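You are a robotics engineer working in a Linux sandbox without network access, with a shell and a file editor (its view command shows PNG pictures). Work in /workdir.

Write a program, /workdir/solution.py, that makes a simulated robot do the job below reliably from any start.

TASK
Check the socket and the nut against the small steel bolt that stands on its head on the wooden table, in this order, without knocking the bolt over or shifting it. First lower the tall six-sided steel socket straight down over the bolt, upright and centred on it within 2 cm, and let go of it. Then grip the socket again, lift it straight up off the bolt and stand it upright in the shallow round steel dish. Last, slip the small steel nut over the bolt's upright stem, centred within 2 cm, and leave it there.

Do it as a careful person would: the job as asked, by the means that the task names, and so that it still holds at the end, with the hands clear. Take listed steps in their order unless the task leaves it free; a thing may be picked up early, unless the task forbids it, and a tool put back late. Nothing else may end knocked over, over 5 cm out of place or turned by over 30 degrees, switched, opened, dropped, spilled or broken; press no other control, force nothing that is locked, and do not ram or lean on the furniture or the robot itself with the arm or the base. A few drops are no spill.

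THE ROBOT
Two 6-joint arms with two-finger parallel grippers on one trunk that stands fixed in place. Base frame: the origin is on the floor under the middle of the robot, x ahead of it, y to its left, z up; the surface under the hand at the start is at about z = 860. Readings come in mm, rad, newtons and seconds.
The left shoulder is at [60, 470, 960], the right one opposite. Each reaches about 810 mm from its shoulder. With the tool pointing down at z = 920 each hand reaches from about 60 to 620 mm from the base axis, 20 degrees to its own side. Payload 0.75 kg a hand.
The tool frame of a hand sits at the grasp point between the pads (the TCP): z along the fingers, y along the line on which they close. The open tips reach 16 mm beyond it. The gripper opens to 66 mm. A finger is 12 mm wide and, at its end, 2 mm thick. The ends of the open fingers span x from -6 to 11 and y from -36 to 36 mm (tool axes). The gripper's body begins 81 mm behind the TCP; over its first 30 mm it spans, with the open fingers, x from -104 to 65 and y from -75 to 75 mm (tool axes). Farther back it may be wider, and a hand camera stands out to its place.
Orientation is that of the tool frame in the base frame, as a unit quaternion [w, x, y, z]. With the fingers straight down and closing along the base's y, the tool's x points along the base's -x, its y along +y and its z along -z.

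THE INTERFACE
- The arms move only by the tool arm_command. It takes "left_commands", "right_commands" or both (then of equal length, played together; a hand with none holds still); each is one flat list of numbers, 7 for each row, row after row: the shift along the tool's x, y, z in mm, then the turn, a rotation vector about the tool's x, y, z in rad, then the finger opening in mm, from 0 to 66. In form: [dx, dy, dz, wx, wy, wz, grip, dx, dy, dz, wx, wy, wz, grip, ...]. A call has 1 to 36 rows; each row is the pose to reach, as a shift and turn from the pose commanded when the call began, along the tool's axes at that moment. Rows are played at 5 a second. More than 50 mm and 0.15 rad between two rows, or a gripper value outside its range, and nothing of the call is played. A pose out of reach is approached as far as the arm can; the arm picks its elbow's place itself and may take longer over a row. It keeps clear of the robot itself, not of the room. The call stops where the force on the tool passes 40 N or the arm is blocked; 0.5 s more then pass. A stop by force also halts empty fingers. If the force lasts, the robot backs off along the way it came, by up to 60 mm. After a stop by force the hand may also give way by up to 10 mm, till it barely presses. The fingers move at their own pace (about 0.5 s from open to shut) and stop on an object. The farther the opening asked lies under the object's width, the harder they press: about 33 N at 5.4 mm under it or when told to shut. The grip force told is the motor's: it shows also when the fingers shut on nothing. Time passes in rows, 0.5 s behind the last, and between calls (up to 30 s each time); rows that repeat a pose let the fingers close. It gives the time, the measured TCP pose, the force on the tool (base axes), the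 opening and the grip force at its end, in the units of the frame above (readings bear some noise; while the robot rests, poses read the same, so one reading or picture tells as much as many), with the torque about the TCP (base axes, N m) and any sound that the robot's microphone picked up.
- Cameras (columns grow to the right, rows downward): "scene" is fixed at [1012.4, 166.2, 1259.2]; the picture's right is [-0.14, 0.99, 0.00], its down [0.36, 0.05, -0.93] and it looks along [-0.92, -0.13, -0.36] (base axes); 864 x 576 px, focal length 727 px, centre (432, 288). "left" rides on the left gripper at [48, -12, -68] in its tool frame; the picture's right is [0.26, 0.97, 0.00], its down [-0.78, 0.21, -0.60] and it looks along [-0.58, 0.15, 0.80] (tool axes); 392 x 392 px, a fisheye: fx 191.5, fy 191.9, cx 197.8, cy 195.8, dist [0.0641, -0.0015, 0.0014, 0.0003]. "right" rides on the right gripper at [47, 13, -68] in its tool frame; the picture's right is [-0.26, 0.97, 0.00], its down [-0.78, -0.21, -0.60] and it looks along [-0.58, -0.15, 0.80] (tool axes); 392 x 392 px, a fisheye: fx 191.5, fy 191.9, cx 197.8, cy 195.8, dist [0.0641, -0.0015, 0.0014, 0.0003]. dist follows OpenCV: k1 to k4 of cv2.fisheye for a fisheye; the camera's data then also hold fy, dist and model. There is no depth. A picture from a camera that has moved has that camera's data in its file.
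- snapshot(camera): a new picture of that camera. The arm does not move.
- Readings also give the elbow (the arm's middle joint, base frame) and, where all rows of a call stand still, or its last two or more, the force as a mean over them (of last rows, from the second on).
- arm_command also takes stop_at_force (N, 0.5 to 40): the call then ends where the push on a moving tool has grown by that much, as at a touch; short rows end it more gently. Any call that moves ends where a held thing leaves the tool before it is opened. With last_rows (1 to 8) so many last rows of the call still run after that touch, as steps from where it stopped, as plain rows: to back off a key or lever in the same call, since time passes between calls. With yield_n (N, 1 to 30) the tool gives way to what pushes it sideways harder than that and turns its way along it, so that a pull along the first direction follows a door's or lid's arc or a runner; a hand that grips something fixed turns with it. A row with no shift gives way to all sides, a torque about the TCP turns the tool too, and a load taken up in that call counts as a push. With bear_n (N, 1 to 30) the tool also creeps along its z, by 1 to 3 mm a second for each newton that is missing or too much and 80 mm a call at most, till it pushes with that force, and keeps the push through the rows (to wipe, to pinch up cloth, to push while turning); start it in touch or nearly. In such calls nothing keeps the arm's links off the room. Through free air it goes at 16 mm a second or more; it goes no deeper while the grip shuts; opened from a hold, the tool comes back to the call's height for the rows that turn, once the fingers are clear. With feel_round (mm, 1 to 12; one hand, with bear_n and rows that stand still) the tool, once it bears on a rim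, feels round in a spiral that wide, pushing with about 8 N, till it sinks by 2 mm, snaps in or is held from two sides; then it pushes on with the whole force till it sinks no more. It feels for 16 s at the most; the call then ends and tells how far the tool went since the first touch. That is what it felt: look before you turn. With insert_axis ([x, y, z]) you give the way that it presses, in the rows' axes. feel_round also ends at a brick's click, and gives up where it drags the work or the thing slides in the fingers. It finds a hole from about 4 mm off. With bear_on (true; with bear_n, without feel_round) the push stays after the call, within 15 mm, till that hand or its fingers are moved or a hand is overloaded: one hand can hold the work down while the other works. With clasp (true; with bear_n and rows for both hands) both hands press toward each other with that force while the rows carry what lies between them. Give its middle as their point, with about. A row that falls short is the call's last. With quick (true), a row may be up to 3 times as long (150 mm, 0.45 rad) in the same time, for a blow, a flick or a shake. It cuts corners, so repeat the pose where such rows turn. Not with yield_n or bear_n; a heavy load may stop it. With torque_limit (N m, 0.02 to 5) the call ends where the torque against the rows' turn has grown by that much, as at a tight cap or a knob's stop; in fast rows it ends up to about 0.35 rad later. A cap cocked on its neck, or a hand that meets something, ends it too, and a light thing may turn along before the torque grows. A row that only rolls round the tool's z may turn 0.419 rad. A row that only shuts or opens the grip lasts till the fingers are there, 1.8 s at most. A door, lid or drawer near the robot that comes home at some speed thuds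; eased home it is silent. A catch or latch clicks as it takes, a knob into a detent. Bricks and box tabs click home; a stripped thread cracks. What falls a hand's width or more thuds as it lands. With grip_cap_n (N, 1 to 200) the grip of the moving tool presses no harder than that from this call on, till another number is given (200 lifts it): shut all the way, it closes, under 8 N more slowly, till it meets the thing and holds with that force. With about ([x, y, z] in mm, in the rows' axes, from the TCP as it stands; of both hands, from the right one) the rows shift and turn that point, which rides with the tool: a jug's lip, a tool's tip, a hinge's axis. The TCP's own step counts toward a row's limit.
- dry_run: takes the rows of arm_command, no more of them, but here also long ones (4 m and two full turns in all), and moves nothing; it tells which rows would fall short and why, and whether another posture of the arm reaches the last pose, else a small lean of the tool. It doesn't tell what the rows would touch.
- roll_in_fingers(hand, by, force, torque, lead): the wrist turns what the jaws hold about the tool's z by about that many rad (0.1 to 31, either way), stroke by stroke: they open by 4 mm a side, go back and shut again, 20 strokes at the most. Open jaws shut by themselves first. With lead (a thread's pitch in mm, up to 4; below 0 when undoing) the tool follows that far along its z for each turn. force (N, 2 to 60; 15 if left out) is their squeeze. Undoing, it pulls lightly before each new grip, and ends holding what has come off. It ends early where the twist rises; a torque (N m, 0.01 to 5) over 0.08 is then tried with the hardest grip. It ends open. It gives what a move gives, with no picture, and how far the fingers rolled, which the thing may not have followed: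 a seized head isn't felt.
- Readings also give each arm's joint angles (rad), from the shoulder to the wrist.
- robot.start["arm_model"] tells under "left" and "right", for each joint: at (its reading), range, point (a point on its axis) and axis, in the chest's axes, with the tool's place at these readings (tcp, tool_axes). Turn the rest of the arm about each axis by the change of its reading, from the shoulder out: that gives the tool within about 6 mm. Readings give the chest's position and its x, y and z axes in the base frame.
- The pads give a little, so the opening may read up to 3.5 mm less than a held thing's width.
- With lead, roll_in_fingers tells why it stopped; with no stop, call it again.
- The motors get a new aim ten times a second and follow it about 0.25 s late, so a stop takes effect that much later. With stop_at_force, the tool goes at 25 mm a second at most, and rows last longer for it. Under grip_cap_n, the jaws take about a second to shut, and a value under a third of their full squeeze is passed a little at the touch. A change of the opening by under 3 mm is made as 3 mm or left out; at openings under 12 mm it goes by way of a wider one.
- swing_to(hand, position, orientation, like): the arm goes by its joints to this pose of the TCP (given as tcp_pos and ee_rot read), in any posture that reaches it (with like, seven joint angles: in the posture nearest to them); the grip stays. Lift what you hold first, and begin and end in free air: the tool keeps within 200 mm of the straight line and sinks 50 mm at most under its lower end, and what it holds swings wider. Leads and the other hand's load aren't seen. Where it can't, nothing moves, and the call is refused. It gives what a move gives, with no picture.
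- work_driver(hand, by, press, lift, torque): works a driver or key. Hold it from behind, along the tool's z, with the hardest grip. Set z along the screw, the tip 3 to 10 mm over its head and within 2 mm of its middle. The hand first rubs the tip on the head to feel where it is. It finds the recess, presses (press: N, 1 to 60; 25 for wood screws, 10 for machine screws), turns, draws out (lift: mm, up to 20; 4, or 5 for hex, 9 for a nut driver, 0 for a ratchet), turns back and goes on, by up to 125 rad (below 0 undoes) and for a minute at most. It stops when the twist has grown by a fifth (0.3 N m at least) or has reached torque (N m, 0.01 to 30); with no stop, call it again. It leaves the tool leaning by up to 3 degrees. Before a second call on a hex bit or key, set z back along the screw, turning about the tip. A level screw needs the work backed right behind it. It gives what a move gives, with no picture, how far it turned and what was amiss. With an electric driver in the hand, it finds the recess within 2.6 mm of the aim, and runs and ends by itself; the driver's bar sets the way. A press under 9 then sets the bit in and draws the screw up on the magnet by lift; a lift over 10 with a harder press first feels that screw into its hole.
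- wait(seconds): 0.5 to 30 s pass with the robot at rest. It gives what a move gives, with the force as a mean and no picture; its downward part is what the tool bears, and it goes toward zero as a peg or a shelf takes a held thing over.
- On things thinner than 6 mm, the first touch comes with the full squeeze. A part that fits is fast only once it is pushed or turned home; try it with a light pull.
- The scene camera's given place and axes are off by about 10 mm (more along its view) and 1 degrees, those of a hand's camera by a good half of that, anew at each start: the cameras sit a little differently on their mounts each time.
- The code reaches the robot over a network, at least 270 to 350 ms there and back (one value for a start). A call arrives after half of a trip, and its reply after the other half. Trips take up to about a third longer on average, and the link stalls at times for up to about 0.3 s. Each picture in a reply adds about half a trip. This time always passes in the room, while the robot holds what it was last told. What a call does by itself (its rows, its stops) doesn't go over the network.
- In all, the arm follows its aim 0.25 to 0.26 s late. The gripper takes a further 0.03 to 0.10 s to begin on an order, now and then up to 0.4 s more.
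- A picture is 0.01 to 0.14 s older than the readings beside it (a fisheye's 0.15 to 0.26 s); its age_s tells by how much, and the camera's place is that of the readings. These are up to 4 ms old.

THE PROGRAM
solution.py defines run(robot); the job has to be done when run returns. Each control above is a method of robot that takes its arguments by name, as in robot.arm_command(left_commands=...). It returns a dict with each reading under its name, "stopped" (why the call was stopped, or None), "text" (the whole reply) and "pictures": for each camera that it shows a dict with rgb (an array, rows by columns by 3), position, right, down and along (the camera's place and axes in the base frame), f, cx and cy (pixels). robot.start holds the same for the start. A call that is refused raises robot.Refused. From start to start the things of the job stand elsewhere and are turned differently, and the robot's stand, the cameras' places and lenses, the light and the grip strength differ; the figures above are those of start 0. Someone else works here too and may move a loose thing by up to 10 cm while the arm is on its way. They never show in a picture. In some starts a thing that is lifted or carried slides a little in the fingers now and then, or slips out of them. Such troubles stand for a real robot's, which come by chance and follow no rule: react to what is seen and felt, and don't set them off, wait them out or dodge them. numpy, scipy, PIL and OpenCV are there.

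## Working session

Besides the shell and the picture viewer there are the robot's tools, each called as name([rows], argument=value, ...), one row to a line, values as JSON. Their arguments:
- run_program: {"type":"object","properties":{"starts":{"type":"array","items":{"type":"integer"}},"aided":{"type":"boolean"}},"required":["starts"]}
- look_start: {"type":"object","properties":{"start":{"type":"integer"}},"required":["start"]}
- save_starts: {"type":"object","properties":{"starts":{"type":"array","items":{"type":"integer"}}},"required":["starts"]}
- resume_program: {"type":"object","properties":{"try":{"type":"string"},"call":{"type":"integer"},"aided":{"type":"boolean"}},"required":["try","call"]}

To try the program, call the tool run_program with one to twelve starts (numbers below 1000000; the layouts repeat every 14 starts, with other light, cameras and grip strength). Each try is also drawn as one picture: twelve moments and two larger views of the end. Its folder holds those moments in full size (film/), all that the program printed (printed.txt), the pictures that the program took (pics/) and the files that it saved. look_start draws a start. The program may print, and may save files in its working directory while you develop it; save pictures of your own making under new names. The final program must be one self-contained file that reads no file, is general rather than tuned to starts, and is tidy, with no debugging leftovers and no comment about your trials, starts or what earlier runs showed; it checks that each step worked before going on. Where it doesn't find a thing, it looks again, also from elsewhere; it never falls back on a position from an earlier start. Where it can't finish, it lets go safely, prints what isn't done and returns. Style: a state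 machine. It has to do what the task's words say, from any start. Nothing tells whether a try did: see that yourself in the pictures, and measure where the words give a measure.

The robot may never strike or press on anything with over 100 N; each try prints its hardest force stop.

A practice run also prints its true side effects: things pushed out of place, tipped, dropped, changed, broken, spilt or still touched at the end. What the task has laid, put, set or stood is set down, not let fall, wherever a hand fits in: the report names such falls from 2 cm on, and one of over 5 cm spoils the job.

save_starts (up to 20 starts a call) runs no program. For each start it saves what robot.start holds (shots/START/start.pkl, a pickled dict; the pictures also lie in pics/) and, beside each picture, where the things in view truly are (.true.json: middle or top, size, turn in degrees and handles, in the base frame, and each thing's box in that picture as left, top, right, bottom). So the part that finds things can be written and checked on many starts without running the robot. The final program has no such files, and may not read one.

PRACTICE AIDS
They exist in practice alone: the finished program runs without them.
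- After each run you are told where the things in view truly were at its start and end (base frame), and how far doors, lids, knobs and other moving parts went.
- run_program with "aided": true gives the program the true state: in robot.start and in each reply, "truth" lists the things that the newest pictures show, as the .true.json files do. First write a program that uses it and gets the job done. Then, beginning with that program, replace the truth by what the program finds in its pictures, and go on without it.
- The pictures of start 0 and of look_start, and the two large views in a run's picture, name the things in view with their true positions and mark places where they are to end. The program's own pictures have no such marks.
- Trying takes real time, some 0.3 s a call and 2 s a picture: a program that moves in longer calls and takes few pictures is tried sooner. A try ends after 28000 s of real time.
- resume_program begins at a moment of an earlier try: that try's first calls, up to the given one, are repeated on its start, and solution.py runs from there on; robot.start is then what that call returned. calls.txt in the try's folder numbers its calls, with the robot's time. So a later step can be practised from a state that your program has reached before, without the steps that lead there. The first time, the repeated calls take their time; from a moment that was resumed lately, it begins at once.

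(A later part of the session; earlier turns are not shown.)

```bash
cd /workdir && cat src/e_hand.py src/f_job.py
```

```text
# ---------------------------------------------------------------- looking, gripping and setting down

def slab(x, y, z):
    return lattice(np.linspace(-x[0], x[1], 3 + int(sum(x) / 30)), np.linspace(-y, y, 3 + int(y / 15)), [z])


# The undersides of the finger roots, their rail, the camera and the motor housing, in the tool's axes.
HULL = np.vstack([slab((25, 28), 50, -45), slab((20, 20), 75, -81), slab((-42, 66), 26, -64), slab((104, -50), 28, -105)])
SHOULDER = np.eye(6)[1]


class Hand(Arm):
    """An arm with its camera, what it knows of the table, and the thing it holds."""

    def __init__(self, robot, hand, places):
        super().__init__(robot, hand)
        self.side = np.sign(self.kin.shoulder[1])
        self.places, self.ground = places, Ground()
        self.load, self.held = None, None

    def look(self, resting=False):
        """Takes and locates a picture, and checks in it how the held thing sits."""
        bodies = [pose.outer(shape.body()) for shape, pose in self.places.items()]
        if self.load:
            bodies.append((self.tool() * self.held).outer(self.load.body()))
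        view = self.survey.add(self.snapshot(), self.q, self.gap, bodies)
        if self.load:
            held, met = measure_held(self.load, view, self.tool(), self.held, resting)
            self.held = held
            view.cover(view.free, (self.tool() * self.held).outer(self.load.body()), 2)
        self.ground.add(view)
        if not view.located: note("look", view.pose.p, view.located)
        return view

    def outward(self, place):
        return heading(place - self.kin.shoulder)

    def reaches(self, pose, bend=1.0):
        """Whether the arm takes this pose with its elbow well bent and its wrist clear of a lock."""
        facing_it = np.array([-self.side * self.outward(pose.p), 0.5, 1.5, 0.0, 0.9, 0.0])
        q = self.kin.solve(pose + (self.kin.pose(self.q) - self.tool()), facing_it)
        return q is not None and q[2] > bend and q[4] > 0.25 and abs(q[5]) < 2.6

    def leaning(self, place, azimuth, least=0.15):
        """The most upright pose in which the tool reaches the place."""
        for lean in np.arange(least, 1.0, 0.04):
            pose = Pose(place, pointing(azimuth, lean))
            if self.reaches(pose):
                return pose
        raise Trouble(f"the {self.hand} hand cannot reach {place.round()}")

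    def lowest_parts(self):
        if self.load:
            return self.held.outer(ring(self.load.width * 0.6, 0.0, 6))
        return TOE + [[0, self.grip / 2, 0], [0, 0, 0], [0, -self.grip / 2, 0]]

    def clearance(self, heights, pose, parts=HULL):
        points = pose.outer(parts)
        return points[:, 2] - self.ground.under(heights, points)

    def move_over(self, goal):
        """Rises as far as the things on the way demand, goes across, and comes down to the goal."""
        start, heights = self.tool(), self.ground.heights(self.places)
        way, parts = goal - start, np.vstack([HULL, self.lowest_parts()])
        level, margin = 0.0, self.load.margin if self.load else 10.0
        for share in np.linspace(0, 1, int(across(goal.p, start.p) / 10) + 2):
            pose = start + way * share
            level = max(level, pose.p[2] + margin - self.clearance(heights, pose, parts).min())
        level = min(level, TABLE_Z + 200 if across(goal.p, start.p) > 80 else max(start.p[2], goal.p[2]))
        note("move over", start.p, goal.p, level)
        corners = [pose + UP * (level - pose.p[2]) for pose in (start, goal) if level > pose.p[2] + 4]
        for pose in corners + [goal]:
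            self.travel(pose, 15.0 if self.load else 30.0)

    def park(self):
        self.move_over(Pose([200.0, 330 * self.side, TABLE_Z + 270], pointing(-0.8 * self.side, 0.2)))

    def survey_table(self):
        """Looks over this arm's side of the table from above."""
        views = []
        for x, y, height in ((290, 200, 230), (290, 110, 210), (310, 10, 210), (420, 30, 210), (440, 150, 210)):
            place = np.array([x, y * self.side, TABLE_Z + height])
            self.travel(self.leaning(place, self.outward(place) + 0.5 * self.side))
            views.append(self.look())
        return views

    def confirm(self, shape, views, radius=3.0):
        """Measures a thing anew near its known place."""
        pose, met = measure(shape, views, self.places[shape].p, radius)
        note("confirm", shape.name, len(views), pose.p, pose.p - self.places[shape].p, met)
        self.places[shape] = pose
        return pose

    def inspect(self, shape):
        """Finds a thing about its last known place with the empty hand."""
        place = self.places[shape].p
        azimuth, views = self.outward(place), []
        for aside in (25.0, -25.0):
            spot = standing(place, azimuth).outer(np.array([-10.0, aside, shape.height / 2 + 100]))
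            self.move_over(self.leaning(spot, azimuth))
            views.append(self.look())
        return self.spot(shape, views)

    def spot(self, shape, views):
        self.places[shape] = Pose(seed(self, shape), np.eye(3))
        return self.confirm(shape, views, 24.0)

    def crowding(self, heights, pose):
        room = self.clearance(heights, pose)
        return np.maximum(10 - room, 0).max() / 20 + (room < 10).sum() / 20

    def best_turn(self, place, held, azimuths, heights, bend=1.0):
        """The cost and the best of the azimuths for holding a thing at the place; None where none is in reach."""
        options = []
        for azimuth in azimuths:
            aside = wrap(azimuth - self.outward(place))
            pose = standing(place, azimuth) * held.inverse()
            if abs(aside) < 1.9:
                options.append((self.crowding(heights, pose) + 0.2 * aside ** 2, azimuth, pose))
        for cost, azimuth, pose in sorted(options, key=lambda option: option[0]):
            if self.reaches(pose, bend) and self.reaches(pose + UP * 50, bend):
                return cost, azimuth
        return None

    def free_turns(self, place):
        return self.outward(place) + np.arange(-0.25, 0.26, 0.25)

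    def plan_grasp(self, shape, target):
        """The azimuth and lean at which the thing is best taken, so that it can also be put at the target."""
        pose, plans = self.places[shape], []
        heights = self.ground.heights({s: p for s, p in self.places.items()})
        flats = heading(pose.R[:, 0]) + np.arange(6) * np.pi / 3
        for lean in np.arange(0.2, 0.95, 0.05):
            if plans and lean > min(plans)[0]:
                break
            put = self.best_turn(target, shape.grasp(lean), self.free_turns(target), heights)
            take = put and self.best_turn(pose.p, shape.grasp(lean), flats, heights)
            if take:
                plans.append((lean + put[0] + take[0], take[1], lean))
        if not plans:
            raise Trouble(f"the {self.hand} hand cannot take the {shape.name} to its place")
        note("plan", shape.name, min(plans), wrap(min(plans)[1] - self.outward(pose.p)))
        return min(plans)[1:]

    def pick(self, shape, target):
        """Grips the thing where it stands."""
        self.inspect(shape)
        azimuth, lean = self.plan_grasp(shape, target)

        def goal():
            return standing(self.places[shape].p, azimuth) * shape.grasp(lean).inverse()
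        above = shape.height - shape.grip_height
        self.grip = 50.0
        self.move_over(goal() + UP * (above + 30))
        views = [self.look()]
        self.confirm(shape, views)
        self.travel(goal() + UP * 12, 8.0)
        views.append(self.look())
        self.confirm(shape, views)
        self.lower(goal().outer(PAD), PAD, 1.0)
        self.confirm(shape, views + [self.look()])
        note("at grasp", goal().inner(self.tool().p), self.tool().p - goal().p)
        self.set_fingers(shape.width + 14, shape.width + 8, shape.width + 3, shape.width - 2, 0.0, 0.0)
        if abs(self.gap - shape.width) > 2.5:
            raise Trouble(f"the fingers shut to {self.gap} mm and not on the {shape.name}")
        tool, pose = self.tool(), self.places.pop(shape)
        self.ground.clear(shape, pose)
        tilt = turn([0.0, np.pi - np.arctan2(-tool.R[2, 0], -tool.R[2, 2]), 0.0]).T
        middle = tool.inner(pose.p + UP * shape.grip_height) * [1, 0, 1]
        self.load, self.held = shape, Pose(middle - tilt[:, 2] * shape.grip_height, tilt)
        note("gripped", self.gap, self.held - shape.grasp(lean))
        self.look(resting=True)

    def steps_to(self, point, place):
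        """The turns of waist, shoulder and wrist that take a point of the tool to the place, and their effects."""
        J = self.kin.jacobian(self.survey.true_angles(self.q), point)[:3]
        step = np.zeros(6)
        step[[0, 1, 4]] = np.linalg.solve(J[:, [0, 1, 4]], place - self.tool().outer(point))
        return step, J * step

    def lower(self, goal, point, within):
        """Brings a point of the tool straight down to the goal. Tells how far above it the point came to rest."""
        stalls = 0
        for _ in range(30):
            height = self.tool().outer(point)[2] - goal[2]
            if height < within or stalls == 3:
                break
            drop = min(6.0, max(0.7 * height, 1.5)) + stalls
            self.nudge(self.steps_to(point, goal + UP * (height - drop))[0])
            stalls = stalls + 1 if self.tool().outer(point)[2] - goal[2] > height - 0.4 else 0
            note("lower", self.tool().outer(point) - goal, drop)
        return height

    def rise(self, by):
        """Goes straight up, the first part without stirring the elbow."""
        start = self.tool()
        self.nudge(self.steps_to(PAD, start.outer(PAD) + UP * min(by, 12.0))[0])
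        note("rise", self.tool().outer(PAD) - start.outer(PAD))
        if by > 12:
            self.travel(start + UP * by, 8.0)
        note("rise", self.tool().outer(PAD) - start.outer(PAD))

    def release(self):
        shape = self.load
        self.places[shape] = self.tool() * self.held
        self.load = self.held = None
        self.set_fingers(*shape.width + np.array([-4.0, -1.0, 2.5, 6.0, 12.0, 20.0, 20.0]))

    def holding_at(self, foot, azimuth):
        return standing(foot, azimuth) * self.held.inverse()

    def bring_to(self, shape):
        """Carries the load to just over the shape, and measures the shape from either side on the way."""
        place, over = self.places[shape].p, UP * (shape.height + self.load.margin)
        best = self.best_turn(place, self.held, self.free_turns(place), self.ground.heights(self.places), 0.75)
        if not best:
            raise Trouble(f"the {self.hand} hand cannot reach the {shape.name}")
        azimuth, views, w = best[1], [], self.load.width
        for offset in ((0.2 * w, 1.3 * w, 0), (0.2 * w, -1.3 * w, 0), (0.9 * w, -0.5 * w, 0)):
            spot = standing(self.places[shape].p + over, azimuth).outer(np.array(offset))
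            self.move_over(self.holding_at(spot, azimuth))
            views.append(self.look())
            if len(views) == 2:
                self.spot(shape, views)
                if self.load is SOCKET:
                    break
        self.confirm(shape, views)
        self.travel(self.holding_at(self.places[shape].p + over, azimuth), 8.0)
        return azimuth, views

    def thread(self, entry, within):
        """Lines the load's foot up over the entry and lets the shoulder creep down, so that no other joint stirs.
        Tells if it went in."""
        foot, sinking, heights = self.held.p, False, []
        for count in range(120):
            step, effects = self.steps_to(foot, entry)
            height, off = self.tool().outer(foot)[2] - entry[2], effects[:2, [0, 4]]
            lined_up = np.linalg.norm(off.sum(1)) < within * (1 + count / 80)
            sideways = np.zeros(6)
            sideways[[0, 4]] = step[[0, 4]] * (np.linalg.norm(off, axis=0) > within / 2)
            heights = heights + [height] if sinking else []
            note("thread", off.sum(1), height, sinking, lined_up)
            if height < -2.0:
                return True
            if height < 0.8 and len(heights) > 4 and heights[-5] - height < 0.2:
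                return False
            if sinking and (height < 0.5 or lined_up and (len(heights) < 3 or heights[-3] - height > 0.25)):
                self.wait()
            elif height > 5.0 or height < 1.4:
                self.nudge(self.steps_to(foot, entry + UP * 3.5)[0] * SHOULDER + sideways)
                sinking = False
            else:
                self.nudge(sideways, 0.55 * SHOULDER * np.sign(step))
                sinking = True
        return False


# ---------------------------------------------------------------- the job

class Step:
    """Puts a thing on a target, to rest at `level`. At the height `entry` the two must line up within `fit`."""

    def __init__(self, words, thing, target, level, entry=None, fit=None):
        self.words, self.thing, self.target, self.level, self.entry, self.fit = words, thing, target, level, entry, fit


STEPS = [Step("lower the socket over the bolt", SOCKET, BOLT, 0.0, BOLT.head, 0.6),
         Step("stand the socket in the dish", SOCKET, DISH, DISH.floor),
         Step("slip the nut over the bolt", NUT, BOLT, BOLT.head, BOLT.height, 0.3)]


class Job:
    """The state machine. Each state does its part, checks it and returns the next state."""

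    def __init__(self, robot):
        self.places = {}
        self.hands = [Hand(robot, hand, self.places) for hand in ("right", "left")]
        self.hand, self.to_do, self.troubles, self.misses = None, list(STEPS), 0, 0
        self.robot = robot

    def use(self, hand):
        """Makes this the working hand, with the other one out of the way."""
        if self.hand not in (None, hand):
            self.hand.park()
        self.hand = hand
        return hand

    def survey(self):
        for hand in self.hands:
            hand.travel(Pose([200.0, 330 * hand.side, TABLE_Z + 270], pointing(-0.8 * hand.side, 0.2)))
        for hand in self.hands:
            self.use(hand).survey_table()
        for s in NAMES: self.places[s] = Pose(seed(self.hand, s), np.eye(3))
        return self.take

    def take(self):
        step = self.to_do[0]
        ends = np.array([self.places[step.thing].p, self.places[step.target].p])
        hand = self.use(min(self.hands, key=lambda h: across(ends, h.kin.shoulder).max() - 30 * (h is self.hand)))
        hand.pick(step.thing, ends[1] + UP * step.level)
        hand.rise(step.thing.margin + BOLT.height * (step.target is DISH))
        hand.look()
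        return self.bring

    def bring(self):
        self.azimuth, self.views = self.hand.bring_to(self.to_do[0].target)
        return self.set_down

    def set_down(self):
        step, hand = self.to_do[0], self.hand
        foot = self.places[step.target].p
        hand.look()
        if step.thing is SOCKET:
            hand.travel(hand.holding_at(foot + UP * 13, self.azimuth), 5.0)
            hand.look()
        target = hand.confirm(step.target, self.views).p
        if step.entry:
            for attempt in range(2):
                if hand.thread(target + UP * step.entry, step.fit):
                    break
                hand.rise(6)
                hand.look()
            else:
                hand.rise(target[2] + step.target.height + step.thing.margin - (hand.tool() * hand.held).p[2])
                raise Trouble(f"the {step.thing.name} met the {step.target.name}")
        note('rest', hand.lower(target + UP * step.level, hand.held.p, 0.8))
        hand.look()
        hand.release()
        hand.rise(50)
        return self.verify

    def verify(self):
        step, hand = self.to_do[0], self.hand
        self.places[step.thing].p[2] = TABLE_Z + step.level
        pose = hand.confirm(step.thing, [hand.look()])
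        note("off target", pose.p - self.places[step.target].p)
        self.to_do.pop(0)
        return self.take if self.to_do else self.finish

    def recover(self):
        hand = self.hand
        if hand.load and hand.gap > hand.load.width - 4:
            return self.bring
        if hand.load:
            hand.places[hand.load] = Pose(np.r_[hand.tool().p[:2], TABLE_Z], np.eye(3))
            hand.load = hand.held = None
        hand.set_fingers(50.0, 50.0)
        hand.travel(hand.tool() + UP * 40)
        hand.look()
        if self.robot.known[NAMES[self.to_do[0].thing]]['tilt'] > 10: return self.finish
        return self.take

    def finish(self):
        self.hand.park()

    def run(self):
        state = self.survey
        while state:
            self.robot.tag = state.__name__
            note('==', state.__name__, self.to_do[0].words if self.to_do else '', [(k[:4], t['centre'], t['tilt']) for k, t in self.robot.known.items() if k in NAMES.values()])
            try:
                state = state()
            except Trouble as trouble:
                print(trouble); note("TROUBLE", state.__name__, trouble, self.hand.tool().p)
                self.troubles += 1
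                state = self.recover if self.troubles < 6 else None
        for step in self.to_do:
            print("Not done:", step.words)


def run(robot):
    robot = Recorder(robot)
    try: Job(robot).run()
    finally: robot.save()

NAMES={SOCKET:'deep plug socket',NUT:'nut',BOLT:'bolt',DISH:'parts dish'}
def seed(hand, shape):
    t=hand.robot.known[NAMES[shape]]
    return np.r_[t['centre'][:2], TABLE_Z]
```

```bash
cd /workdir && cat src/a_geom.py src/a_gfit.py src/c_things.py src/rec.py
```

```text
import cv2
import numpy as np
from scipy.spatial.transform import Rotation

TABLE_Z = 860.0
UP = np.array([0.0, 0.0, 1.0])
JOINTS = [0, 1, 3, 4, 5, 6]          # the six real ones among the seven joint readings


# ---------------------------------------------------------------- geometry

def turn(vector):
    return Rotation.from_rotvec(vector).as_matrix()


def turn_vector(matrix):
    return Rotation.from_matrix(matrix).as_rotvec()


def unit(v):
    return v / np.linalg.norm(v, axis=-1, keepdims=True)


def wrap(angle, period=2 * np.pi):
    return (angle + period / 2) % period - period / 2


class Pose:
    """A frame: its origin p and the matrix R whose columns are its axes."""

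    def __init__(self, p, R):
        self.p, self.R = np.array(p, float), np.array(R, float)

    @staticmethod
    def from_axes(p, axes):
        return Pose(p, Rotation.from_matrix(np.array(axes, float).T).as_matrix())

    def __mul__(self, other):
        return Pose(self.p + self.R @ other.p, self.R @ other.R)

    def __sub__(self, other):
        """Shift and turn, along the outer axes, that take `other` to this pose."""
        return np.r_[self.p - other.p, turn_vector(self.R @ other.R.T)]

    def __add__(self, step):
        step = np.asarray(step, float)
        return Pose(self.p + step[:3], turn(step[3:]) @ self.R if len(step) > 3 else self.R)

    def inverse(self):
        return Pose(-self.R.T @ self.p, self.R.T)

    def outer(self, points):
        return points @ self.R.T + self.p

    def inner(self, points):
        return (points - self.p) @ self.R


def pointing(azimuth, lean):
    """The tool's axes with the fingers down, leaning by `lean` toward the azimuth, and closing across it."""
    return turn(UP * azimuth) @ turn([0.0, np.pi - lean, 0.0])


def standing(foot, yaw):
    return Pose(foot, turn(UP * yaw))


def heading(vector):
    return np.arctan2(vector[1], vector[0])


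def across(a, b):
    """The level distance between two places."""
    return np.linalg.norm((a - b)[..., :2], axis=-1)


class Kinematics:
    """The chain of one arm, as the robot describes it."""

    def __init__(self, start, hand):
        model = start["arm_model"][hand]
        chest = Pose.from_axes(np.round(start["chest position"]), start["chest axes"])
        self.at = np.array(model["at"])[JOINTS]
        self.limits = np.array(model["range"])[JOINTS]
        self.points = chest.outer(np.array(model["point"])[JOINTS])
        self.axes = unit(np.array(model["axis"])[JOINTS] @ chest.R.T)
        self.tool = chest * Pose.from_axes(model["tcp"], model["tool_axes"])
        self.shoulder = self.points[1]

    def chain(self, q):
        """The tool's pose and the joints' axes and points at the angles q."""
        link, axes, points = Pose(np.zeros(3), np.eye(3)), [], []
        for axis, point, R in zip(self.axes, self.points, turn(self.axes * (q - self.at)[:, None])):
            axes.append(link.R @ axis)
            points.append(link.outer(point))
            link = link * Pose(point - R @ point, R)
        return link * self.tool, np.array(axes), np.array(points)

    def pose(self, q):
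        return self.chain(q)[0]

    def jacobian(self, q, point=np.zeros(3)):
        """How a point of the tool shifts and turns with each joint."""
        tool, axes, points = self.chain(q)
        return np.vstack([np.cross(axes, tool.outer(point) - points).T, axes.T])

    def solve(self, goal, q, forward=None):
        """Joint angles near q that bring the tool to the goal; None where it is out of reach."""
        forward, q = forward or self.pose, np.array(q, float)
        for _ in range(60):
            miss = goal - forward(q)
            if np.abs(miss[:3]).max() < 0.01 and np.abs(miss[3:]).max() < 2e-5:
                return q
            step = np.linalg.lstsq(self.jacobian(q), miss, rcond=None)[0]
            q = np.clip(q + step * min(1.0, 0.3 / np.abs(step).max()), *self.limits.T)
        return None

    def fuse(self, tool, q, turn_noise):
        """The joint angles that agree best with their coarse readings q and the read tool pose."""
        weight = np.r_[[10.0] * 3, [1 / turn_noise] * 3]
        A = np.vstack([self.jacobian(q) * weight[:, None], np.eye(6) / 0.0008])
        return q + np.linalg.lstsq(A, np.r_[(tool - self.pose(q)) * weight, np.zeros(6)], rcond=None)[0]


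class Lens:
    """The fisheye of a hand camera."""

    def __init__(self, picture):
        self.f = np.array([picture["f"], picture["fy"]])
        self.centre = np.array([picture["cx"], picture["cy"]]) - 0.5
        self.k = np.array(picture["dist"])
        rows, columns = np.shape(picture["rgb"])[:2]
        self.pixels = np.dstack(np.meshgrid(np.arange(columns), np.arange(rows))).astype(float)
        self.all_rays = self.rays(self.pixels).astype(np.float32)

    def stretch(self, angle):
        a = angle * angle
        return 1 + a * (self.k[0] + a * (self.k[1] + a * (self.k[2] + a * self.k[3])))

    def project(self, points):
        r = np.hypot(points[..., 0], points[..., 1]) + 1e-9
        angle = np.arctan2(r, points[..., 2])
        return points[..., :2] * (angle * self.stretch(angle) / r)[..., None] * self.f + self.centre

    def rays(self, pixels):
        m = (pixels - self.centre) / self.f
        r = np.linalg.norm(m, axis=-1, keepdims=True) + 1e-9
        angle = r
        for _ in range(10):
            angle = r / self.stretch(angle)
        return np.concatenate([m * np.sin(angle) / r, np.cos(angle)], -1)


def blur(image, sigma):
    return cv2.GaussianBlur(image, (0, 0), sigma)


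def sample(image, pixels, how=cv2.INTER_LINEAR):
    """The image at these places (an array of rows by columns by 2)."""
    return cv2.remap(image, pixels.astype(np.float32), None, how)


def picture_pose(picture):
    return Pose.from_axes(picture["position"], [picture["right"], picture["down"], picture["along"]])


# ---------------------------------------------------------------- fitting outlines to pictures

def pieces(corners, count, margin=0.12):
    """Cuts the line through the corners into `count` short pieces a side: an array of pairs of ends."""
    corners = np.asarray(corners, float)
    cuts = np.linspace(margin, 1 - margin, count + 1)[:, None]
    points = corners[..., :-1, None, :] * (1 - cuts) + corners[..., 1:, None, :] * cuts
    return np.stack([points[..., :-1, :], points[..., 1:, :]], -2).reshape(*corners.shape[:-2], -1, 2, corners.shape[-1])


def normals(ends):
    """Across each piece, toward its left as one follows it in the picture."""
    along = unit(ends[..., 1, :] - ends[..., 0, :] + 1e-9)
    return np.stack([along[..., 1], -along[..., 0]], -1)


def slopes(image, ends, offsets):
    """How steeply each colour rises across each piece, at these offsets from it in pixels."""
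    share = np.linspace(0.07, 0.93, 7)[:, None]
    line = ends[:, None, 0] * (1 - share) + ends[:, None, 1] * share
    across = np.concatenate([offsets - 0.5, offsets + 0.5])
    where = line[:, None] + normals(ends)[:, None, None] * across[:, None, None]
    values = sample(image, where.reshape(len(ends), -1, 2), cv2.INTER_CUBIC)
    values = values.reshape(len(ends), 2, len(offsets), len(share), -1).mean(3)
    return values[:, 1] - values[:, 0]


def find_edges(image, ends, rising, reach):
    """The offset and the steepness of the nearest strong edge at each piece.
    Where `rising` is set, only edges that grow brighter along the normal count."""
    offsets = np.arange(-reach - 0.5, reach + 0.51, 0.25)
    slope = slopes(image, ends, offsets)
    steep = np.where(np.reshape(rising, (-1, 1)), np.maximum(slope.mean(2), 0), np.sqrt((slope ** 2).mean(2)))
    before, here, after = steep[:, :-4], steep[:, 2:-2], steep[:, 4:]
    peaks = (here >= steep[:, 1:-3]) & (here > steep[:, 3:-1]) & (2 * here > before + after)
    best = (peaks * here * np.exp(-0.5 * (offsets[2:-2] / reach) ** 2)).argmax(1)
    before, here, after, found = [a[np.arange(len(ends)), best] for a in (before, here, after, peaks)]
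    fine = 0.25 * (after - before) / np.maximum(2 * here - before - after, 1e-6)
    return offsets[2:-2][best] + np.clip(fine, -0.25, 0.25), here * found


def fit_outline(outline, guess, spread, reaches):
    """Adjusts the parameters of outline(x) until it lies on edges in the pictures.
    outline gives a list of (image, ends of pieces in pixels, rising, which pieces are in sight).
    Returns the parameters, their standard errors and the share of pieces that met an edge."""
    x, spread = np.array(guess, float), np.array(spread, float)

    def middles(values):
        return np.concatenate([ends.mean(1) for _, ends, _, _ in outline(values)])
    for reach in reaches:
        parts = outline(x)
        offset, steep = np.concatenate([find_edges(*part[:3], reach) for part in parts], 1)
        ends, in_sight = [np.concatenate([part[i] for part in parts]) for i in (1, 3)]
        length = np.linalg.norm(ends[:, 1] - ends[:, 0], axis=1)
        noise = np.hypot(0.15, 2.5 / (steep * np.sqrt(length) + 1e-3))
        weight = in_sight / noise
        J = np.column_stack([((middles(x + step) - ends.mean(1)) * normals(ends)).sum(1) * 100
                             for step in np.diag(spread / 100)])
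        prior, step, trust = (guess - x) / spread, np.zeros(len(x)), weight / np.hypot(1, offset / reach)
        for _ in range(8):
            A = J * trust[:, None]
            H = A.T @ A + np.eye(len(x))
            step = np.linalg.solve(H, A.T @ (offset * trust) + prior)
            misfit = offset - J @ step
            trust = weight / np.hypot(1, misfit / np.maximum(1.5 * noise, reach / 6))
        x += step * spread
    met = in_sight & (abs(misfit) < 0.7) & (steep > 1.5)
    return x, np.sqrt(np.diag(np.linalg.inv(H))) * spread, met.sum() / max(in_sight.sum(), 1)


def edge_score(image, ends, rising):
    """How well each of many outlines (outlines by pieces by 2 by 2, in pixels) lies on edges, piece by piece."""
    middle, across = ends.mean(2), normals(ends)
    slope = np.concatenate([sample(image, m + a * 0.7) - sample(image, m - a * 0.7)
                            for m, a in zip(*[np.array_split(v, len(ends) // 30000 + 1) for v in (middle, across)])]) / 1.4
    return np.where(rising, slope.mean(2), np.sqrt((slope ** 2).mean(2)))


def lattice(*axes):
    return np.stack(np.meshgrid(*axes, indexing="ij"), -1).reshape(-1, len(axes))


# ---------------------------------------------------------------- the things of the job

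PAD = np.array([4.3, 0.0, 11.0])          # the point between the pads that is put on a thing's axis
TOE = np.array([9.9, 0.0, 16.0])          # the lowest corner of a leaning fingertip


def ring(radius, z, count):
    angles = np.arange(count + 1) * 2 * np.pi / count
    return np.column_stack([radius * np.cos(angles), radius * np.sin(angles), np.full(count + 1, z)])


def hexagon(across_flats, z):
    return ring(across_flats / np.sqrt(3), z, 6)[:, [1, 0, 2]][::-1]


def circle(radius, z, count):
    return pieces(ring(radius / np.cos(np.pi / count) ** (2 / 3), z, count), 1, 0.0)


def facing(ends, eye):
    """How far the upright side under each piece is turned toward the eye."""
    middle = ends.mean(1)
    return (unit(middle * [1, 1, 0]) * unit(eye - middle)).sum(1)


class Shape:
    """A thing in its own frame: the origin is the middle of its foot and z points up.
    edges(eye) gives the pieces of its outline, which of them border on a dark hole and which are in sight."""

    turns = np.radians(np.arange(0.0, 60.0, 5.0))

    def __init__(self, name, width, height):
        self.name, self.width, self.height = name, width, height

    def body(self):
        return np.vstack([ring(self.width * 0.6, z, 12) for z in (0.0, self.height)])


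class Prism(Shape):
    """A six-sided piece of steel with a dark hole in its top."""

    def __init__(self, name, width, height, grip_height):
        super().__init__(name, width, height)
        self.hole, self.grip_height = 0.45 * width, grip_height
        self.margin = 8 + height / 6          # room kept under it when carried, in case it slides

    def grasp(self, lean):
        """Its pose in the tool's axes when it is gripped across two flats at this lean."""
        R = pointing(0.0, lean)
        return Pose(np.r_[-(R @ PAD)[:2], self.grip_height - (R @ TOE)[2]], R).inverse()

    def edges(self, eye):
        hole = pieces(hexagon(self.hole, self.height)[::-1], 1, 0.15)
        top, foot = pieces(hexagon(self.width, self.height), 2), pieces(hexagon(self.width, 0.0), 2)
        corners = np.stack([hexagon(self.width, z)[:6] for z in (0.0, self.height)], 1)
        upright = pieces(corners, int(self.height / 20) + 1, 0.2).reshape(-1, 2, 3)
        from_above = unit(eye - UP * self.height)[2] > 0.2
        in_sight = np.r_[[from_above] * 6, from_above | (facing(top, eye) > 0), facing(foot, eye) > 0.25,
                         facing(upright, eye) > 0.05]
        ends = np.concatenate([hole, top, foot, upright])
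        return ends, np.arange(len(ends)) < 6, in_sight


class Bolt(Shape):
    """Stands on its head. Its flat tip and the head's facets make true edges; the shiny stem does not."""

    head, stem = 6.3, 7.8

    def edges(self, eye):
        corners = np.stack([hexagon(self.width, z) for z in (self.head, 0.0)])
        head = np.concatenate([*pieces(corners, 1, 0.15), *pieces(corners[:, :6].swapaxes(0, 1), 1, 0.15)])
        middle = head.mean(1)
        ray = eye - middle
        nearest = -(middle * ray)[:, :2].sum(1) / (ray[:, :2] ** 2).sum(1)
        nearest = np.clip(nearest, 0, (self.height - middle[:, 2]) / ray[:, 2])
        past_stem = np.linalg.norm((middle + ray * nearest[:, None])[:, :2], axis=1) > self.stem / 2 + 1
        turned = facing(head, eye) > np.repeat([-1.0, 0.25, 0.1], 6)
        ends = np.concatenate([circle(self.stem / 2, self.height, 10), head])
        return ends, np.zeros(len(ends), bool), np.r_[[True] * 10, past_stem & turned]


class Dish(Shape):
    turns = [0.0]
    floor = 4.0

    def edges(self, eye):
        ends = circle(self.width / 2, self.height, 36)
        return ends, np.zeros(36, bool), np.ones(36, bool)

    def body(self):
        return np.vstack([ring(self.width / 2 + 2, z, 12) for z in (0.0, self.height)])


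SOCKET = Prism("socket", 27.0, 64.0, 32.0)
NUT = Prism("nut", 19.0, 9.5, 1.8)
BOLT = Bolt("bolt", 13.2, 31.6)
DISH = Dish("dish", 109.0, 26.0)


def outline_in(view, shape, pose):
    ends, rising, in_sight = shape.edges(pose.inner(view.pose.p))
    ends = view.project(pose.outer(ends))
    return view.image, ends, rising, in_sight & view.shows(ends).all(1)


def best_place(shape, views, near, radius, step):
    """The place and turn, on a grid about `near`, at which the shape's outline meets the most edges."""
    shifts = lattice(*[np.arange(-radius, radius + 0.01, step)] * 2, [0.0])
    turns = shape.turns[::3] if step > 0.5 else shape.turns
    score = np.zeros((len(turns), len(shifts)))
    for view in views:
        for row, yaw in enumerate(turns):
            pose = standing(near, yaw)
            ends, rising, in_sight = shape.edges(pose.inner(view.pose.p))
            ends = pose.outer(ends[in_sight])
            middle = view.project(ends.mean(1) + shifts[:, None])
            half = np.diff(view.project(ends), axis=1) / 2 * [[-1], [1]]
            strength = edge_score(view.image, middle[:, :, None] + half, rising[in_sight])
            seen = sample(view.free, middle, cv2.INTER_NEAREST)
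            score[row] += (np.where(seen, np.sqrt(np.clip(strength, 0, 16)), 1.0) - 1.0).sum(1)
    row, column = np.unravel_index(score.argmax(), score.shape)
    return near + shifts[column], turns[row]


def measure(shape, views, near, radius):
    """The pose of the shape standing within `radius` of `near`, and the share of its outline that is seen."""
    if radius > 2:
        near, _ = best_place(shape, views, near, radius, max(0.75, shape.width / 50))
    near, yaw = best_place(shape, views, near, 1.5, 0.25)

    def outline(x):
        return [outline_in(view, shape, standing([x[0], x[1], near[2]], x[2])) for view in views]
    x, _, met = fit_outline(outline, [near[0], near[1], yaw], [1.0, 1.0, 0.05], (1.5, 1.0, 1.0))
    return standing([x[0], x[1], near[2]], x[2]), met


def measure_held(shape, view, tool, held, resting=False):
    """The pose of a thing between the fingers, in the tool's axes, and the share of its outline that is seen.
    Resting on the table it can only have shifted sideways; lifted, it can only have slid down and swung."""
    pivot = held.inner(PAD) * UP

    def shifted(x):
        return held * (Pose(pivot, np.eye(3)) + x) * Pose(-pivot, np.eye(3))

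    def outline(x):
        pose = shifted(x)
        ends, _, in_sight = shape.edges((tool * pose).inner(view.pose.p))
        ends = pose.outer(ends)
        between_pads = abs(ends[..., 1]).max(1) < view.gap / 2 - 0.3
        return [(view.image, view.project(tool.outer(ends)), False, in_sight & between_pads)]
    guess, spread = np.zeros(6), [0.5, 0.5, 0.02, 0.002, 0.003, 0.03]
    if not resting:
        tries = lattice([0.0], [0.0], np.arange(-0.7, 0.1, 0.01) * shape.height, [0.0], np.arange(-0.3, 0.31, 0.05), [0.0])
        in_sight = outline(guess)[0][3]
        ends = np.array([outline(x)[0][1][in_sight] for x in np.vstack([guess, tries])])
        score = np.sqrt(np.clip(edge_score(view.image, ends, False), 0, 16)).sum(1)
        spread = [0.05, 0.2, 0.5, 0.003, 0.02, 0.01]
        if score.max() > 1.15 * score[0]:
            guess, spread = tries[score[1:].argmax()], [0.5, 0.3, 1.0, 0.01, 0.05, 0.02]
    x, _, met = fit_outline(outline, guess, spread, (2.0, 1.5, 1.0))
    note("held", shape.name, x, met)
    slid = abs(x[2]) > 0.8 or abs(x[4]) > 0.04
    return shifted(x) if resting or slid else held, met


class Recorder:
    def __init__(s, robot):
        s.r, s.start, s.Refused, s.tag = robot, robot.start, robot.Refused, None
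        s.log = [dict(name='start', args={}, rep=robot.start, tag=None)]
        s.known = {}; s.see(robot.start)
    def see(s, rep):
        for t in rep.get('truth', []): s.known[t['name']] = t
    def __getattr__(s, name):
        def call(**kw):
            rep = getattr(s.r, name)(**kw); s.log.append(dict(name=name, args=kw, rep=rep, tag=s.tag)); s.see(rep); return rep
        return call
    def save(s):
        import pickle
        pickle.dump(s.log, open('log.pkl', 'wb'))
np.set_printoptions(precision=2, suppress=True, linewidth=200)
def note(*a):
    print(*[np.round(np.array(v)*([1,1,1,1000,1000,1000] if np.shape(v)==(6,) else 1),2) if isinstance(v,(np.ndarray,float,tuple)) else v for v in a],file=NOTES,flush=True)
NOTES=open('notes.txt','w')
```

```bash
cd /workdir && cat src/b_survey.py; cat exp14.py; cat build.sh
```

```text
# ---------------------------------------------------------------- where the hand truly is

# The outline of a fingertip as the hand camera sees it, in the tool's axes, y counted from the pad.
FINGER = np.array([[18.4, 17.0, -25.0], [9.9, -0.1, 16.0], [0.2, -0.6, 15.0], [-13.6, 3.1, -25.0]])


class View:
    """A picture of a hand camera, with the camera's pose over the table."""

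    def __init__(self, picture, lens, q, gap, pose):
        self.lens, self.q, self.gap, self.pose = lens, q, gap, pose
        rgb = np.asarray(picture["rgb"], np.float32)
        self.image, self.grey = blur(rgb, 0.6), np.log(rgb.mean(2) + 8)
        self.free = (lens.all_rays[..., 2] > 0.5).astype(np.uint8)      # where the room is in sight
        self.wood, self.located = self.free, False

    def project(self, points):
        return self.lens.project(self.pose.inner(points))

    def cast(self, rays, z=TABLE_Z):
        """Where rays of the camera meet the level z."""
        rays = rays @ self.pose.R.T
        return self.pose.p + rays * ((z - self.pose.p[2]) / np.minimum(rays[..., 2:], -1e-3))

    def height(self):
        return self.pose.p[2] - TABLE_Z

    def shows(self, pixels):
        """Which of these places lie inside the picture and clear of the fingers."""
        return sample(self.free, pixels.reshape(1, -1, 2), cv2.INTER_NEAREST).reshape(pixels.shape[:-1]) > 0

    def cover(self, mask, points, margin):
        """Clears in the mask what the hull of these points hides."""
        if (self.pose.inner(points)[:, 2] > 0).all():
            hull = cv2.convexHull(self.project(points).round().astype(np.int32))
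            cv2.fillConvexPoly(mask, hull, 0)
            cv2.polylines(mask, [hull], True, 0, 2 * margin + 1)

    def hide_fingers(self, mount):
        front, tip, heel, back = FINGER + [0, self.gap / 2, 0]
        corners = [[45, front[1] + 70, -40], front + [10, 8, -10], front, tip, heel, back, back + [-50, -2, -45]]
        line = pieces(corners, 6, 0.0).reshape(-1, 3)
        for side in (1, -1):
            outline = self.lens.project(mount.inner(line * [1, side, 1]))
            beyond = self.lens.centre + [[side * 400, 400], [side * 400, 0]]
            outline = np.vstack([outline, beyond]).round().astype(np.int32)
            cv2.fillPoly(self.free, [outline], 0)
            cv2.polylines(self.free, [outline], True, 0, 5)

    def find_wood(self):
        """Marks the pixels that show the bare table: those of its prevailing colour."""
        colour = blur(np.log(self.image + 8), 0.8)
        traits = [colour.mean(2), colour[..., 0] - colour[..., 2],
                  colour[..., 1] - (colour[..., 0] + colour[..., 2]) / 2]
        slope = self.lens.all_rays @ self.pose.R[2]
        usable = (self.free > 0) & (slope < -0.3)
        warm = usable & (traits[1] > 0.15) & (traits[0] > np.log(45))
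        if warm.sum() < 500:
            self.wood = np.zeros_like(self.free)
            return
        light, warmth, green = [t - np.median(t[warm]) for t in traits]
        wood = usable & (abs(warmth) < 0.18) & (abs(green) < 0.06) & (light > -0.6) & (light < 0.5)
        wood = cv2.morphologyEx(wood.astype(np.uint8), cv2.MORPH_CLOSE, np.ones((5, 5), np.uint8))
        self.wood = cv2.erode(wood, np.ones((7, 7), np.uint8))


def grain(image, mask, sigma):
    """The fine pattern of an image inside a mask, without its shading and with even contrast."""
    def mean(values, s):
        return blur(values * mask, s) / (blur(mask, s) + 1e-3)
    mask = mask.astype(np.float32)
    image = image - (image * mask).sum() / (mask.sum() + 1e-6)
    pattern = mean(image, sigma) - mean(image, 3 * sigma)
    return pattern / np.sqrt(mean(pattern * pattern, 6 * sigma) + 1e-5) * mask


class Tie:
    """Spots of the table's grain that two views share."""

    PATCH = 20

    def __init__(self, a, b, sigma):
        self.a, self.b = a, b = (a, b) if a.height() > b.height() else (b, a)
        where = b.project(a.cast(a.lens.all_rays))
        mask = a.wood & sample(b.wood, where, cv2.INTER_NEAREST)
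        first = grain(a.grey, mask, sigma)
        second = grain(sample(b.grey, where, cv2.INTER_CUBIC), mask, sigma)
        mask = cv2.erode(mask, np.ones((5, 5), np.uint8)).astype(np.float32)
        n = self.PATCH
        rows, columns = mask.shape[0] // n, mask.shape[1] // n

        def total(values):
            return (values * mask)[:rows * n, :columns * n].reshape(rows, n, columns, n).sum((1, 3)).ravel()
        g, h = np.gradient(first)[::-1], np.gradient(second)[::-1]
        area = total(1.0)
        likeness = total(first * second) / np.sqrt(total(first ** 2) * total(second ** 2) + 1e-6)
        H = np.array([[total(g[i] * h[j] + g[j] * h[i]) / 2 for j in (0, 1)] for i in (0, 1)]).transpose(2, 0, 1)
        pull = np.array([total((g[i] + h[i]) / 2 * (first - second)) for i in (0, 1)]).T
        noise = total((first - second) ** 2) / (area + 1) + 0.02
        middle = np.array([total(a.lens.pixels[..., i]) for i in (0, 1)]).T / (area[:, None] + 1e-6)
        self.overlap = int((area > n * n / 2).sum())
        keep = (area > n * n / 2) & (likeness > 0.4)
        strength, directions = np.linalg.eigh(H[keep])
        strength = np.maximum(strength, 1e-3)
        shift = np.clip(np.einsum("nij,ni->nj", directions, pull[keep]) / strength, -3 * sigma, 3 * sigma)
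        spread = np.sqrt(noise[keep, None] * 10 * sigma ** 2 / strength + 0.05 ** 2)
        middle = middle[keep]
        self.ray_a = a.lens.rays(middle)
        self.ray_b = unit(b.pose.inner(a.cast(a.lens.rays(middle + np.einsum("nij,nj->ni", directions, shift)))))
        per_ray = np.stack([a.lens.project(self.ray_a + 1e-4 * e) - a.lens.project(self.ray_a - 1e-4 * e)
                            for e in np.eye(3)], -1) / 2e-4
        self.weight = (directions / spread[:, None, :]).transpose(0, 2, 1) @ per_ray

    def equations(self):
        """The spots' misfits, weighted against outliers, and their change with both poses."""
        spots = self.b.cast(self.ray_b)
        from_a, from_b = spots - self.a.pose.p, spots - self.b.pose.p
        G = self.weight @ self.a.pose.R.T / np.linalg.norm(from_a, axis=1)[:, None, None]
        misfit = np.einsum("nij,nj->ni", G, from_a)
        G = G - misfit[:, :, None] * (from_a / (from_a ** 2).sum(1, keepdims=True))[:, None]
        onto = G.copy()
        onto[:, :, 2] -= np.einsum("nij,nj->ni", G, from_b) / from_b[:, 2:]
        J = np.concatenate([-G, np.cross(G, from_a[:, None]), onto, -np.cross(onto, from_b[:, None])], -1)
        size = (misfit ** 2).sum(1)
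        trust = 1 / np.sqrt(1 + size / max(4.0, 2 * np.median(size)))
        return (misfit * trust[:, None]).ravel(), (J * trust[:, None, None]).reshape(-1, 12)


class Survey:
    """Locates one hand's camera over the table from the wood's grain, picture by picture,
    and learns from that how the arm's true pose differs from its readings."""

    # joint offsets (6), give of the joints under their load (3), shift and turn of the camera's mount (6)
    SPREAD = np.r_[[0.025] * 6, [0.006] * 3, [5.0] * 3, [0.008] * 3]
    SCATTER = np.r_[[0.4] * 3, [0.0015] * 3]

    def __init__(self, kinematics, picture):
        self.kin, self.lens = kinematics, Lens(picture)
        self.given_mount = kinematics.tool.inverse() * picture_pose(picture)
        self.errors, self.expected = np.zeros(len(self.SPREAD)), np.zeros(len(self.SPREAD))
        self.spread = self.SPREAD.copy()
        self.views, self.ties = [], []
        self.seen_mount = None          # the camera's pose in the tool's axes, as the fingertips show it

    def mount(self):
        return self.given_mount + self.errors[9:]

    def loads(self, q):
        """How far the hand stands out from each bending joint: a measure of that joint's load."""
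        tool, axes, points = self.kin.chain(q)
        loads = np.zeros((6, 3))
        for column, (joint, lever) in enumerate(((1, 500.0), (2, 400.0), (4, 100.0))):
            loads[joint, column] = np.cross(tool.outer(-80 * UP) - points[joint], -UP) @ axes[joint] / lever
        return loads

    def true_angles(self, q):
        return q + self.errors[:6] + self.loads(q) @ self.errors[6:9]

    def modelled(self, q):
        return self.kin.pose(self.true_angles(q)) * self.mount()

    def camera(self, q):
        """The camera's pose at the joint readings q: the model, put right by the latest view."""
        if not self.views:
            return self.modelled(q)
        latest = self.views[-1]
        return self.modelled(q) + (latest.pose - self.modelled(latest.q))

    def tool(self, q):
        return self.camera(q) * (self.seen_mount or self.mount()).inverse()

    def find_fingers(self, view):
        """Works out how the camera sits on the hand from the outline of the open fingers."""
        corners = FINGER + [0, view.gap / 2, 0]
        wire = np.concatenate([pieces(corners[:2], 6, 0.05), pieces(corners[1:3], 2, 0.2),
                               pieces(corners[2:], 5, 0.05)])
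        wire = np.concatenate([wire[:, ::-1], wire * [1, -1, 1]])
        shifts = lattice(*[np.arange(-18.0, 19.0, 2.0)] * 3)
        ends = self.lens.project(self.given_mount.inner(wire - shifts[:, None, None]))
        score = np.clip(edge_score(blur(np.log(view.image + 8), 1.9), ends, True), -0.05, 0.08).mean(1)

        def outline(x):
            return [(view.image, self.lens.project((self.given_mount + x).inner(wire)), True, np.ones(len(wire), bool))]
        x, _, met = fit_outline(outline, np.r_[shifts[score.argmax()], 0, 0, 0], [6.0] * 3 + [0.006] * 3, (5, 4, 3, 2, 2))
        if met > 0.85:
            self.seen_mount = self.given_mount + x
            self.expected[9:], self.spread[9:] = x, [0.7] * 3 + [0.003] * 3

    def adjust(self, ties, rounds):
        """Least squares over all camera poses and the arm's errors."""
        n = 6 * len(self.views)
        slots = {id(view): np.arange(6) + 6 * i for i, view in enumerate(self.views)}
        own = np.arange(len(self.errors)) + n
        for _ in range(rounds):
            H, g = np.zeros((own[-1] + 1,) * 2), np.zeros(own[-1] + 1)

            def add(misfit, J, slot):
                H[np.ix_(slot, slot)] += J.T @ J
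                g[slot] += J.T @ misfit
            add((self.errors - self.expected) / self.spread, np.diag(1 / self.spread), own)
            for view in self.views:
                q = self.true_angles(view.q)
                tool, J = self.kin.pose(q), self.kin.jacobian(q, self.mount().p)
                J = np.hstack([np.eye(6), -J, -J @ self.loads(view.q), -np.kron(np.eye(2), tool.R)])
                add((view.pose - tool * self.mount()) / self.SCATTER, J / self.SCATTER[:, None],
                    np.r_[slots[id(view)], own])
            for tie in ties:
                add(*tie.equations(), np.r_[slots[id(tie.a)], slots[id(tie.b)]])
            step = -np.linalg.solve(H, g)
            self.errors += step[n:]
            for view in self.views:
                view.pose = view.pose + step[slots[id(view)]]

    def slide_into_place(self, view, other):
        """Shifts a new view to where its grain matches that of an earlier one; gives the match's strength."""
        cell = max(view.height(), other.height()) / 150
        middle = sum(v.cast(unit(np.array([0.0, -0.45, 1.0]))) for v in (view, other)) / 2
        steps = (np.arange(256) - 128) * cell
        plane = middle + np.dstack(np.meshgrid(steps, steps) + (np.zeros((256, 256)),))

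        def spectra(v):
            where = v.project(plane)
            mask = sample(v.wood, where, cv2.INTER_NEAREST).astype(np.float32)
            pattern = grain(sample(v.grey, where), mask, 1.2)
            whitened = np.gradient(pattern, axis=0)
            return np.fft.rfft2(pattern), np.fft.rfft2(whitened / (whitened.std() + 1e-6) * pattern.std()), np.fft.rfft2(mask)
        fixed, start, reach, best = spectra(other), view.pose, min(int(20 / cell), 40), (0.0, view.pose)
        for lift in np.array([0, -0.02, 0.02, -0.04, 0.04]) * view.height():
            view.pose = start + UP * lift
            plain, fine, area = [np.roll(np.fft.irfft2(f * m.conj()), (reach, reach), (0, 1))[:2 * reach + 1, :2 * reach + 1]
                                 for f, m in zip(fixed, spectra(view))]
            score = (plain + fine) / 2 / (area + 1000)
            row, column = np.unravel_index(score.argmax(), score.shape)
            if score.max() > best[0]:
                best = score.max(), view.pose + [(column - reach) * cell, (row - reach) * cell, 0]
        view.pose = best[1]
        return best[0]

    def partners(self, view):
        """Up to four earlier views near this one, from different places."""
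        def distance(other):
            return np.linalg.norm(other.pose.p - view.pose.p) / min(other.height(), view.height())
        chosen = []
        for other in sorted(self.views, key=distance):
            if all(np.linalg.norm(other.pose.p - c.pose.p) > 0.25 * c.height() for c in chosen):
                chosen.append(other)
        return chosen[:4]

    def add(self, picture, q, gap, bodies=()):
        """Takes in a picture made at rest and locates it; `bodies` are the hulls of things known to be there."""
        view = View(picture, self.lens, q, gap, self.camera(q))
        if self.seen_mount is None and gap > 45:
            self.find_fingers(view)
        if self.seen_mount is not None:
            view.hide_fingers(self.seen_mount)
        view.find_wood()
        for body in bodies:
            view.cover(view.wood, body, 4)
        partners = self.partners(view)
        self.views.append(view)
        if not partners:
            return view
        before = self.errors.copy(), [v.pose for v in self.views]
        if self.slide_into_place(view, partners[0]) < 0.15:
            view.pose = before[1][-1]
        for sigma, count in ((2.0, 1), (1.5, 2), (1.1, 4), (1.1, 4)):
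            ties = [Tie(view, other, sigma) for other in partners[:count]]
            overlap = sum(tie.overlap for tie in ties)
            ties = [tie for tie in ties if len(tie.ray_a) >= 8]
            self.adjust(self.ties + ties, 2)
        view.located = sum(len(tie.ray_a) for tie in ties) >= max(12, 0.4 * overlap)
        if view.located:
            self.ties += ties
        else:
            self.errors = before[0]
            for v, pose in zip(self.views, before[1]):
                v.pose = pose
        return view


class Ground:
    """How high the clutter on the table may stand: space is empty where bare wood was seen through it."""

    CELL = 10.0
    XS, YS, LEVELS = np.arange(100.0, 800.0, CELL), np.arange(-500.0, 500.0, CELL), np.arange(0.0, 200.0, CELL)

    def __init__(self):
        self.points = lattice(self.XS, self.YS, TABLE_Z + self.LEVELS).reshape(-1, len(self.LEVELS), 3)
        self.seen, self.bare = np.zeros((2,) + self.points.shape[:2], int)

    def add(self, view):
        where = view.project(self.points)
        below = unit(self.points - view.pose.p)[..., 2] < -0.3
        self.seen += below & (sample(view.free, where, cv2.INTER_NEAREST) > 0)
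        self.bare += below & (sample(view.wood, where, cv2.INTER_NEAREST) > 0)

    def clear(self, shape, pose):
        """Notes that a thing of the job no longer stands there."""
        gone = across(self.points[:, 0], pose.p) < shape.width * 0.6 + 20
        self.bare[gone] = self.seen[gone] = self.seen[gone] + 1

    def heights(self, places):
        """The height of each cell, with the things of the job at their known places."""
        empty = self.bare > 0.15 * self.seen
        heights = np.cumprod(~empty, axis=1).sum(1) * self.CELL
        cells = self.points[:, 0, :2]
        heights[cells[:, 0] < np.percentile(cells[empty[:, 0], 0], 1) + self.CELL] = 0.0    # before the table's edge
        for shape, pose in sorted(places.items(), key=lambda item: item[0].height):
            heights[across(cells, pose.p[:2]) < shape.width * 0.6 + 15] = pose.p[2] - TABLE_Z + shape.height
        return cv2.dilate(heights.reshape(len(self.XS), len(self.YS)), np.ones((3, 3), np.uint8))

    def under(self, heights, points):
        """The level of whatever stands under each point."""
        cell = np.round((points[..., :2] - self.points[0, 0, :2]) / self.CELL).astype(int)
        cell = np.clip(cell, 0, np.array(heights.shape) - 1)
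        return TABLE_Z + heights[cell[..., 0], cell[..., 1]]
STEPS[:]=STEPS[2:]
def truth(job):
    k=job.robot.known; return (np.array(k['nut']['centre'])-k['bolt']['centre']).astype(int).tolist(),k['nut']['tilt'],k['bolt']['tilt'],k['bolt']['centre'][:2]
def set_down(self):
    hand=self.hand
    for trial in range(10):
        if trial and (ok or trial%2==0): hand.rise(6); self.bring()
        hand.look(); foot=hand.held.p
        target=hand.confirm(BOLT,self.views).p
        F=standing(target+UP*31.4,self.azimuth); n=len(self.robot.log)
        ok=hand.thread(F.p,0.2)
        note('X',trial,ok,len(self.robot.log)-n,F.inner(hand.tool().outer(foot)),*truth(self))
        for _ in range(5):
            if F.inner(hand.tool().outer(foot))[2]>3: break
            hand.nudge(hand.steps_to(foot,F.p+UP*6)[0]*SHOULDER)
        if self.robot.known['bolt']['tilt']>20: break
Job.set_down=set_down
cat src/a_geom.py src/a_gfit.py src/b_survey.py src/c_*.py src/d_arm.py src/rec.py src/e_hand.py src/f_job.py > solution.py
```

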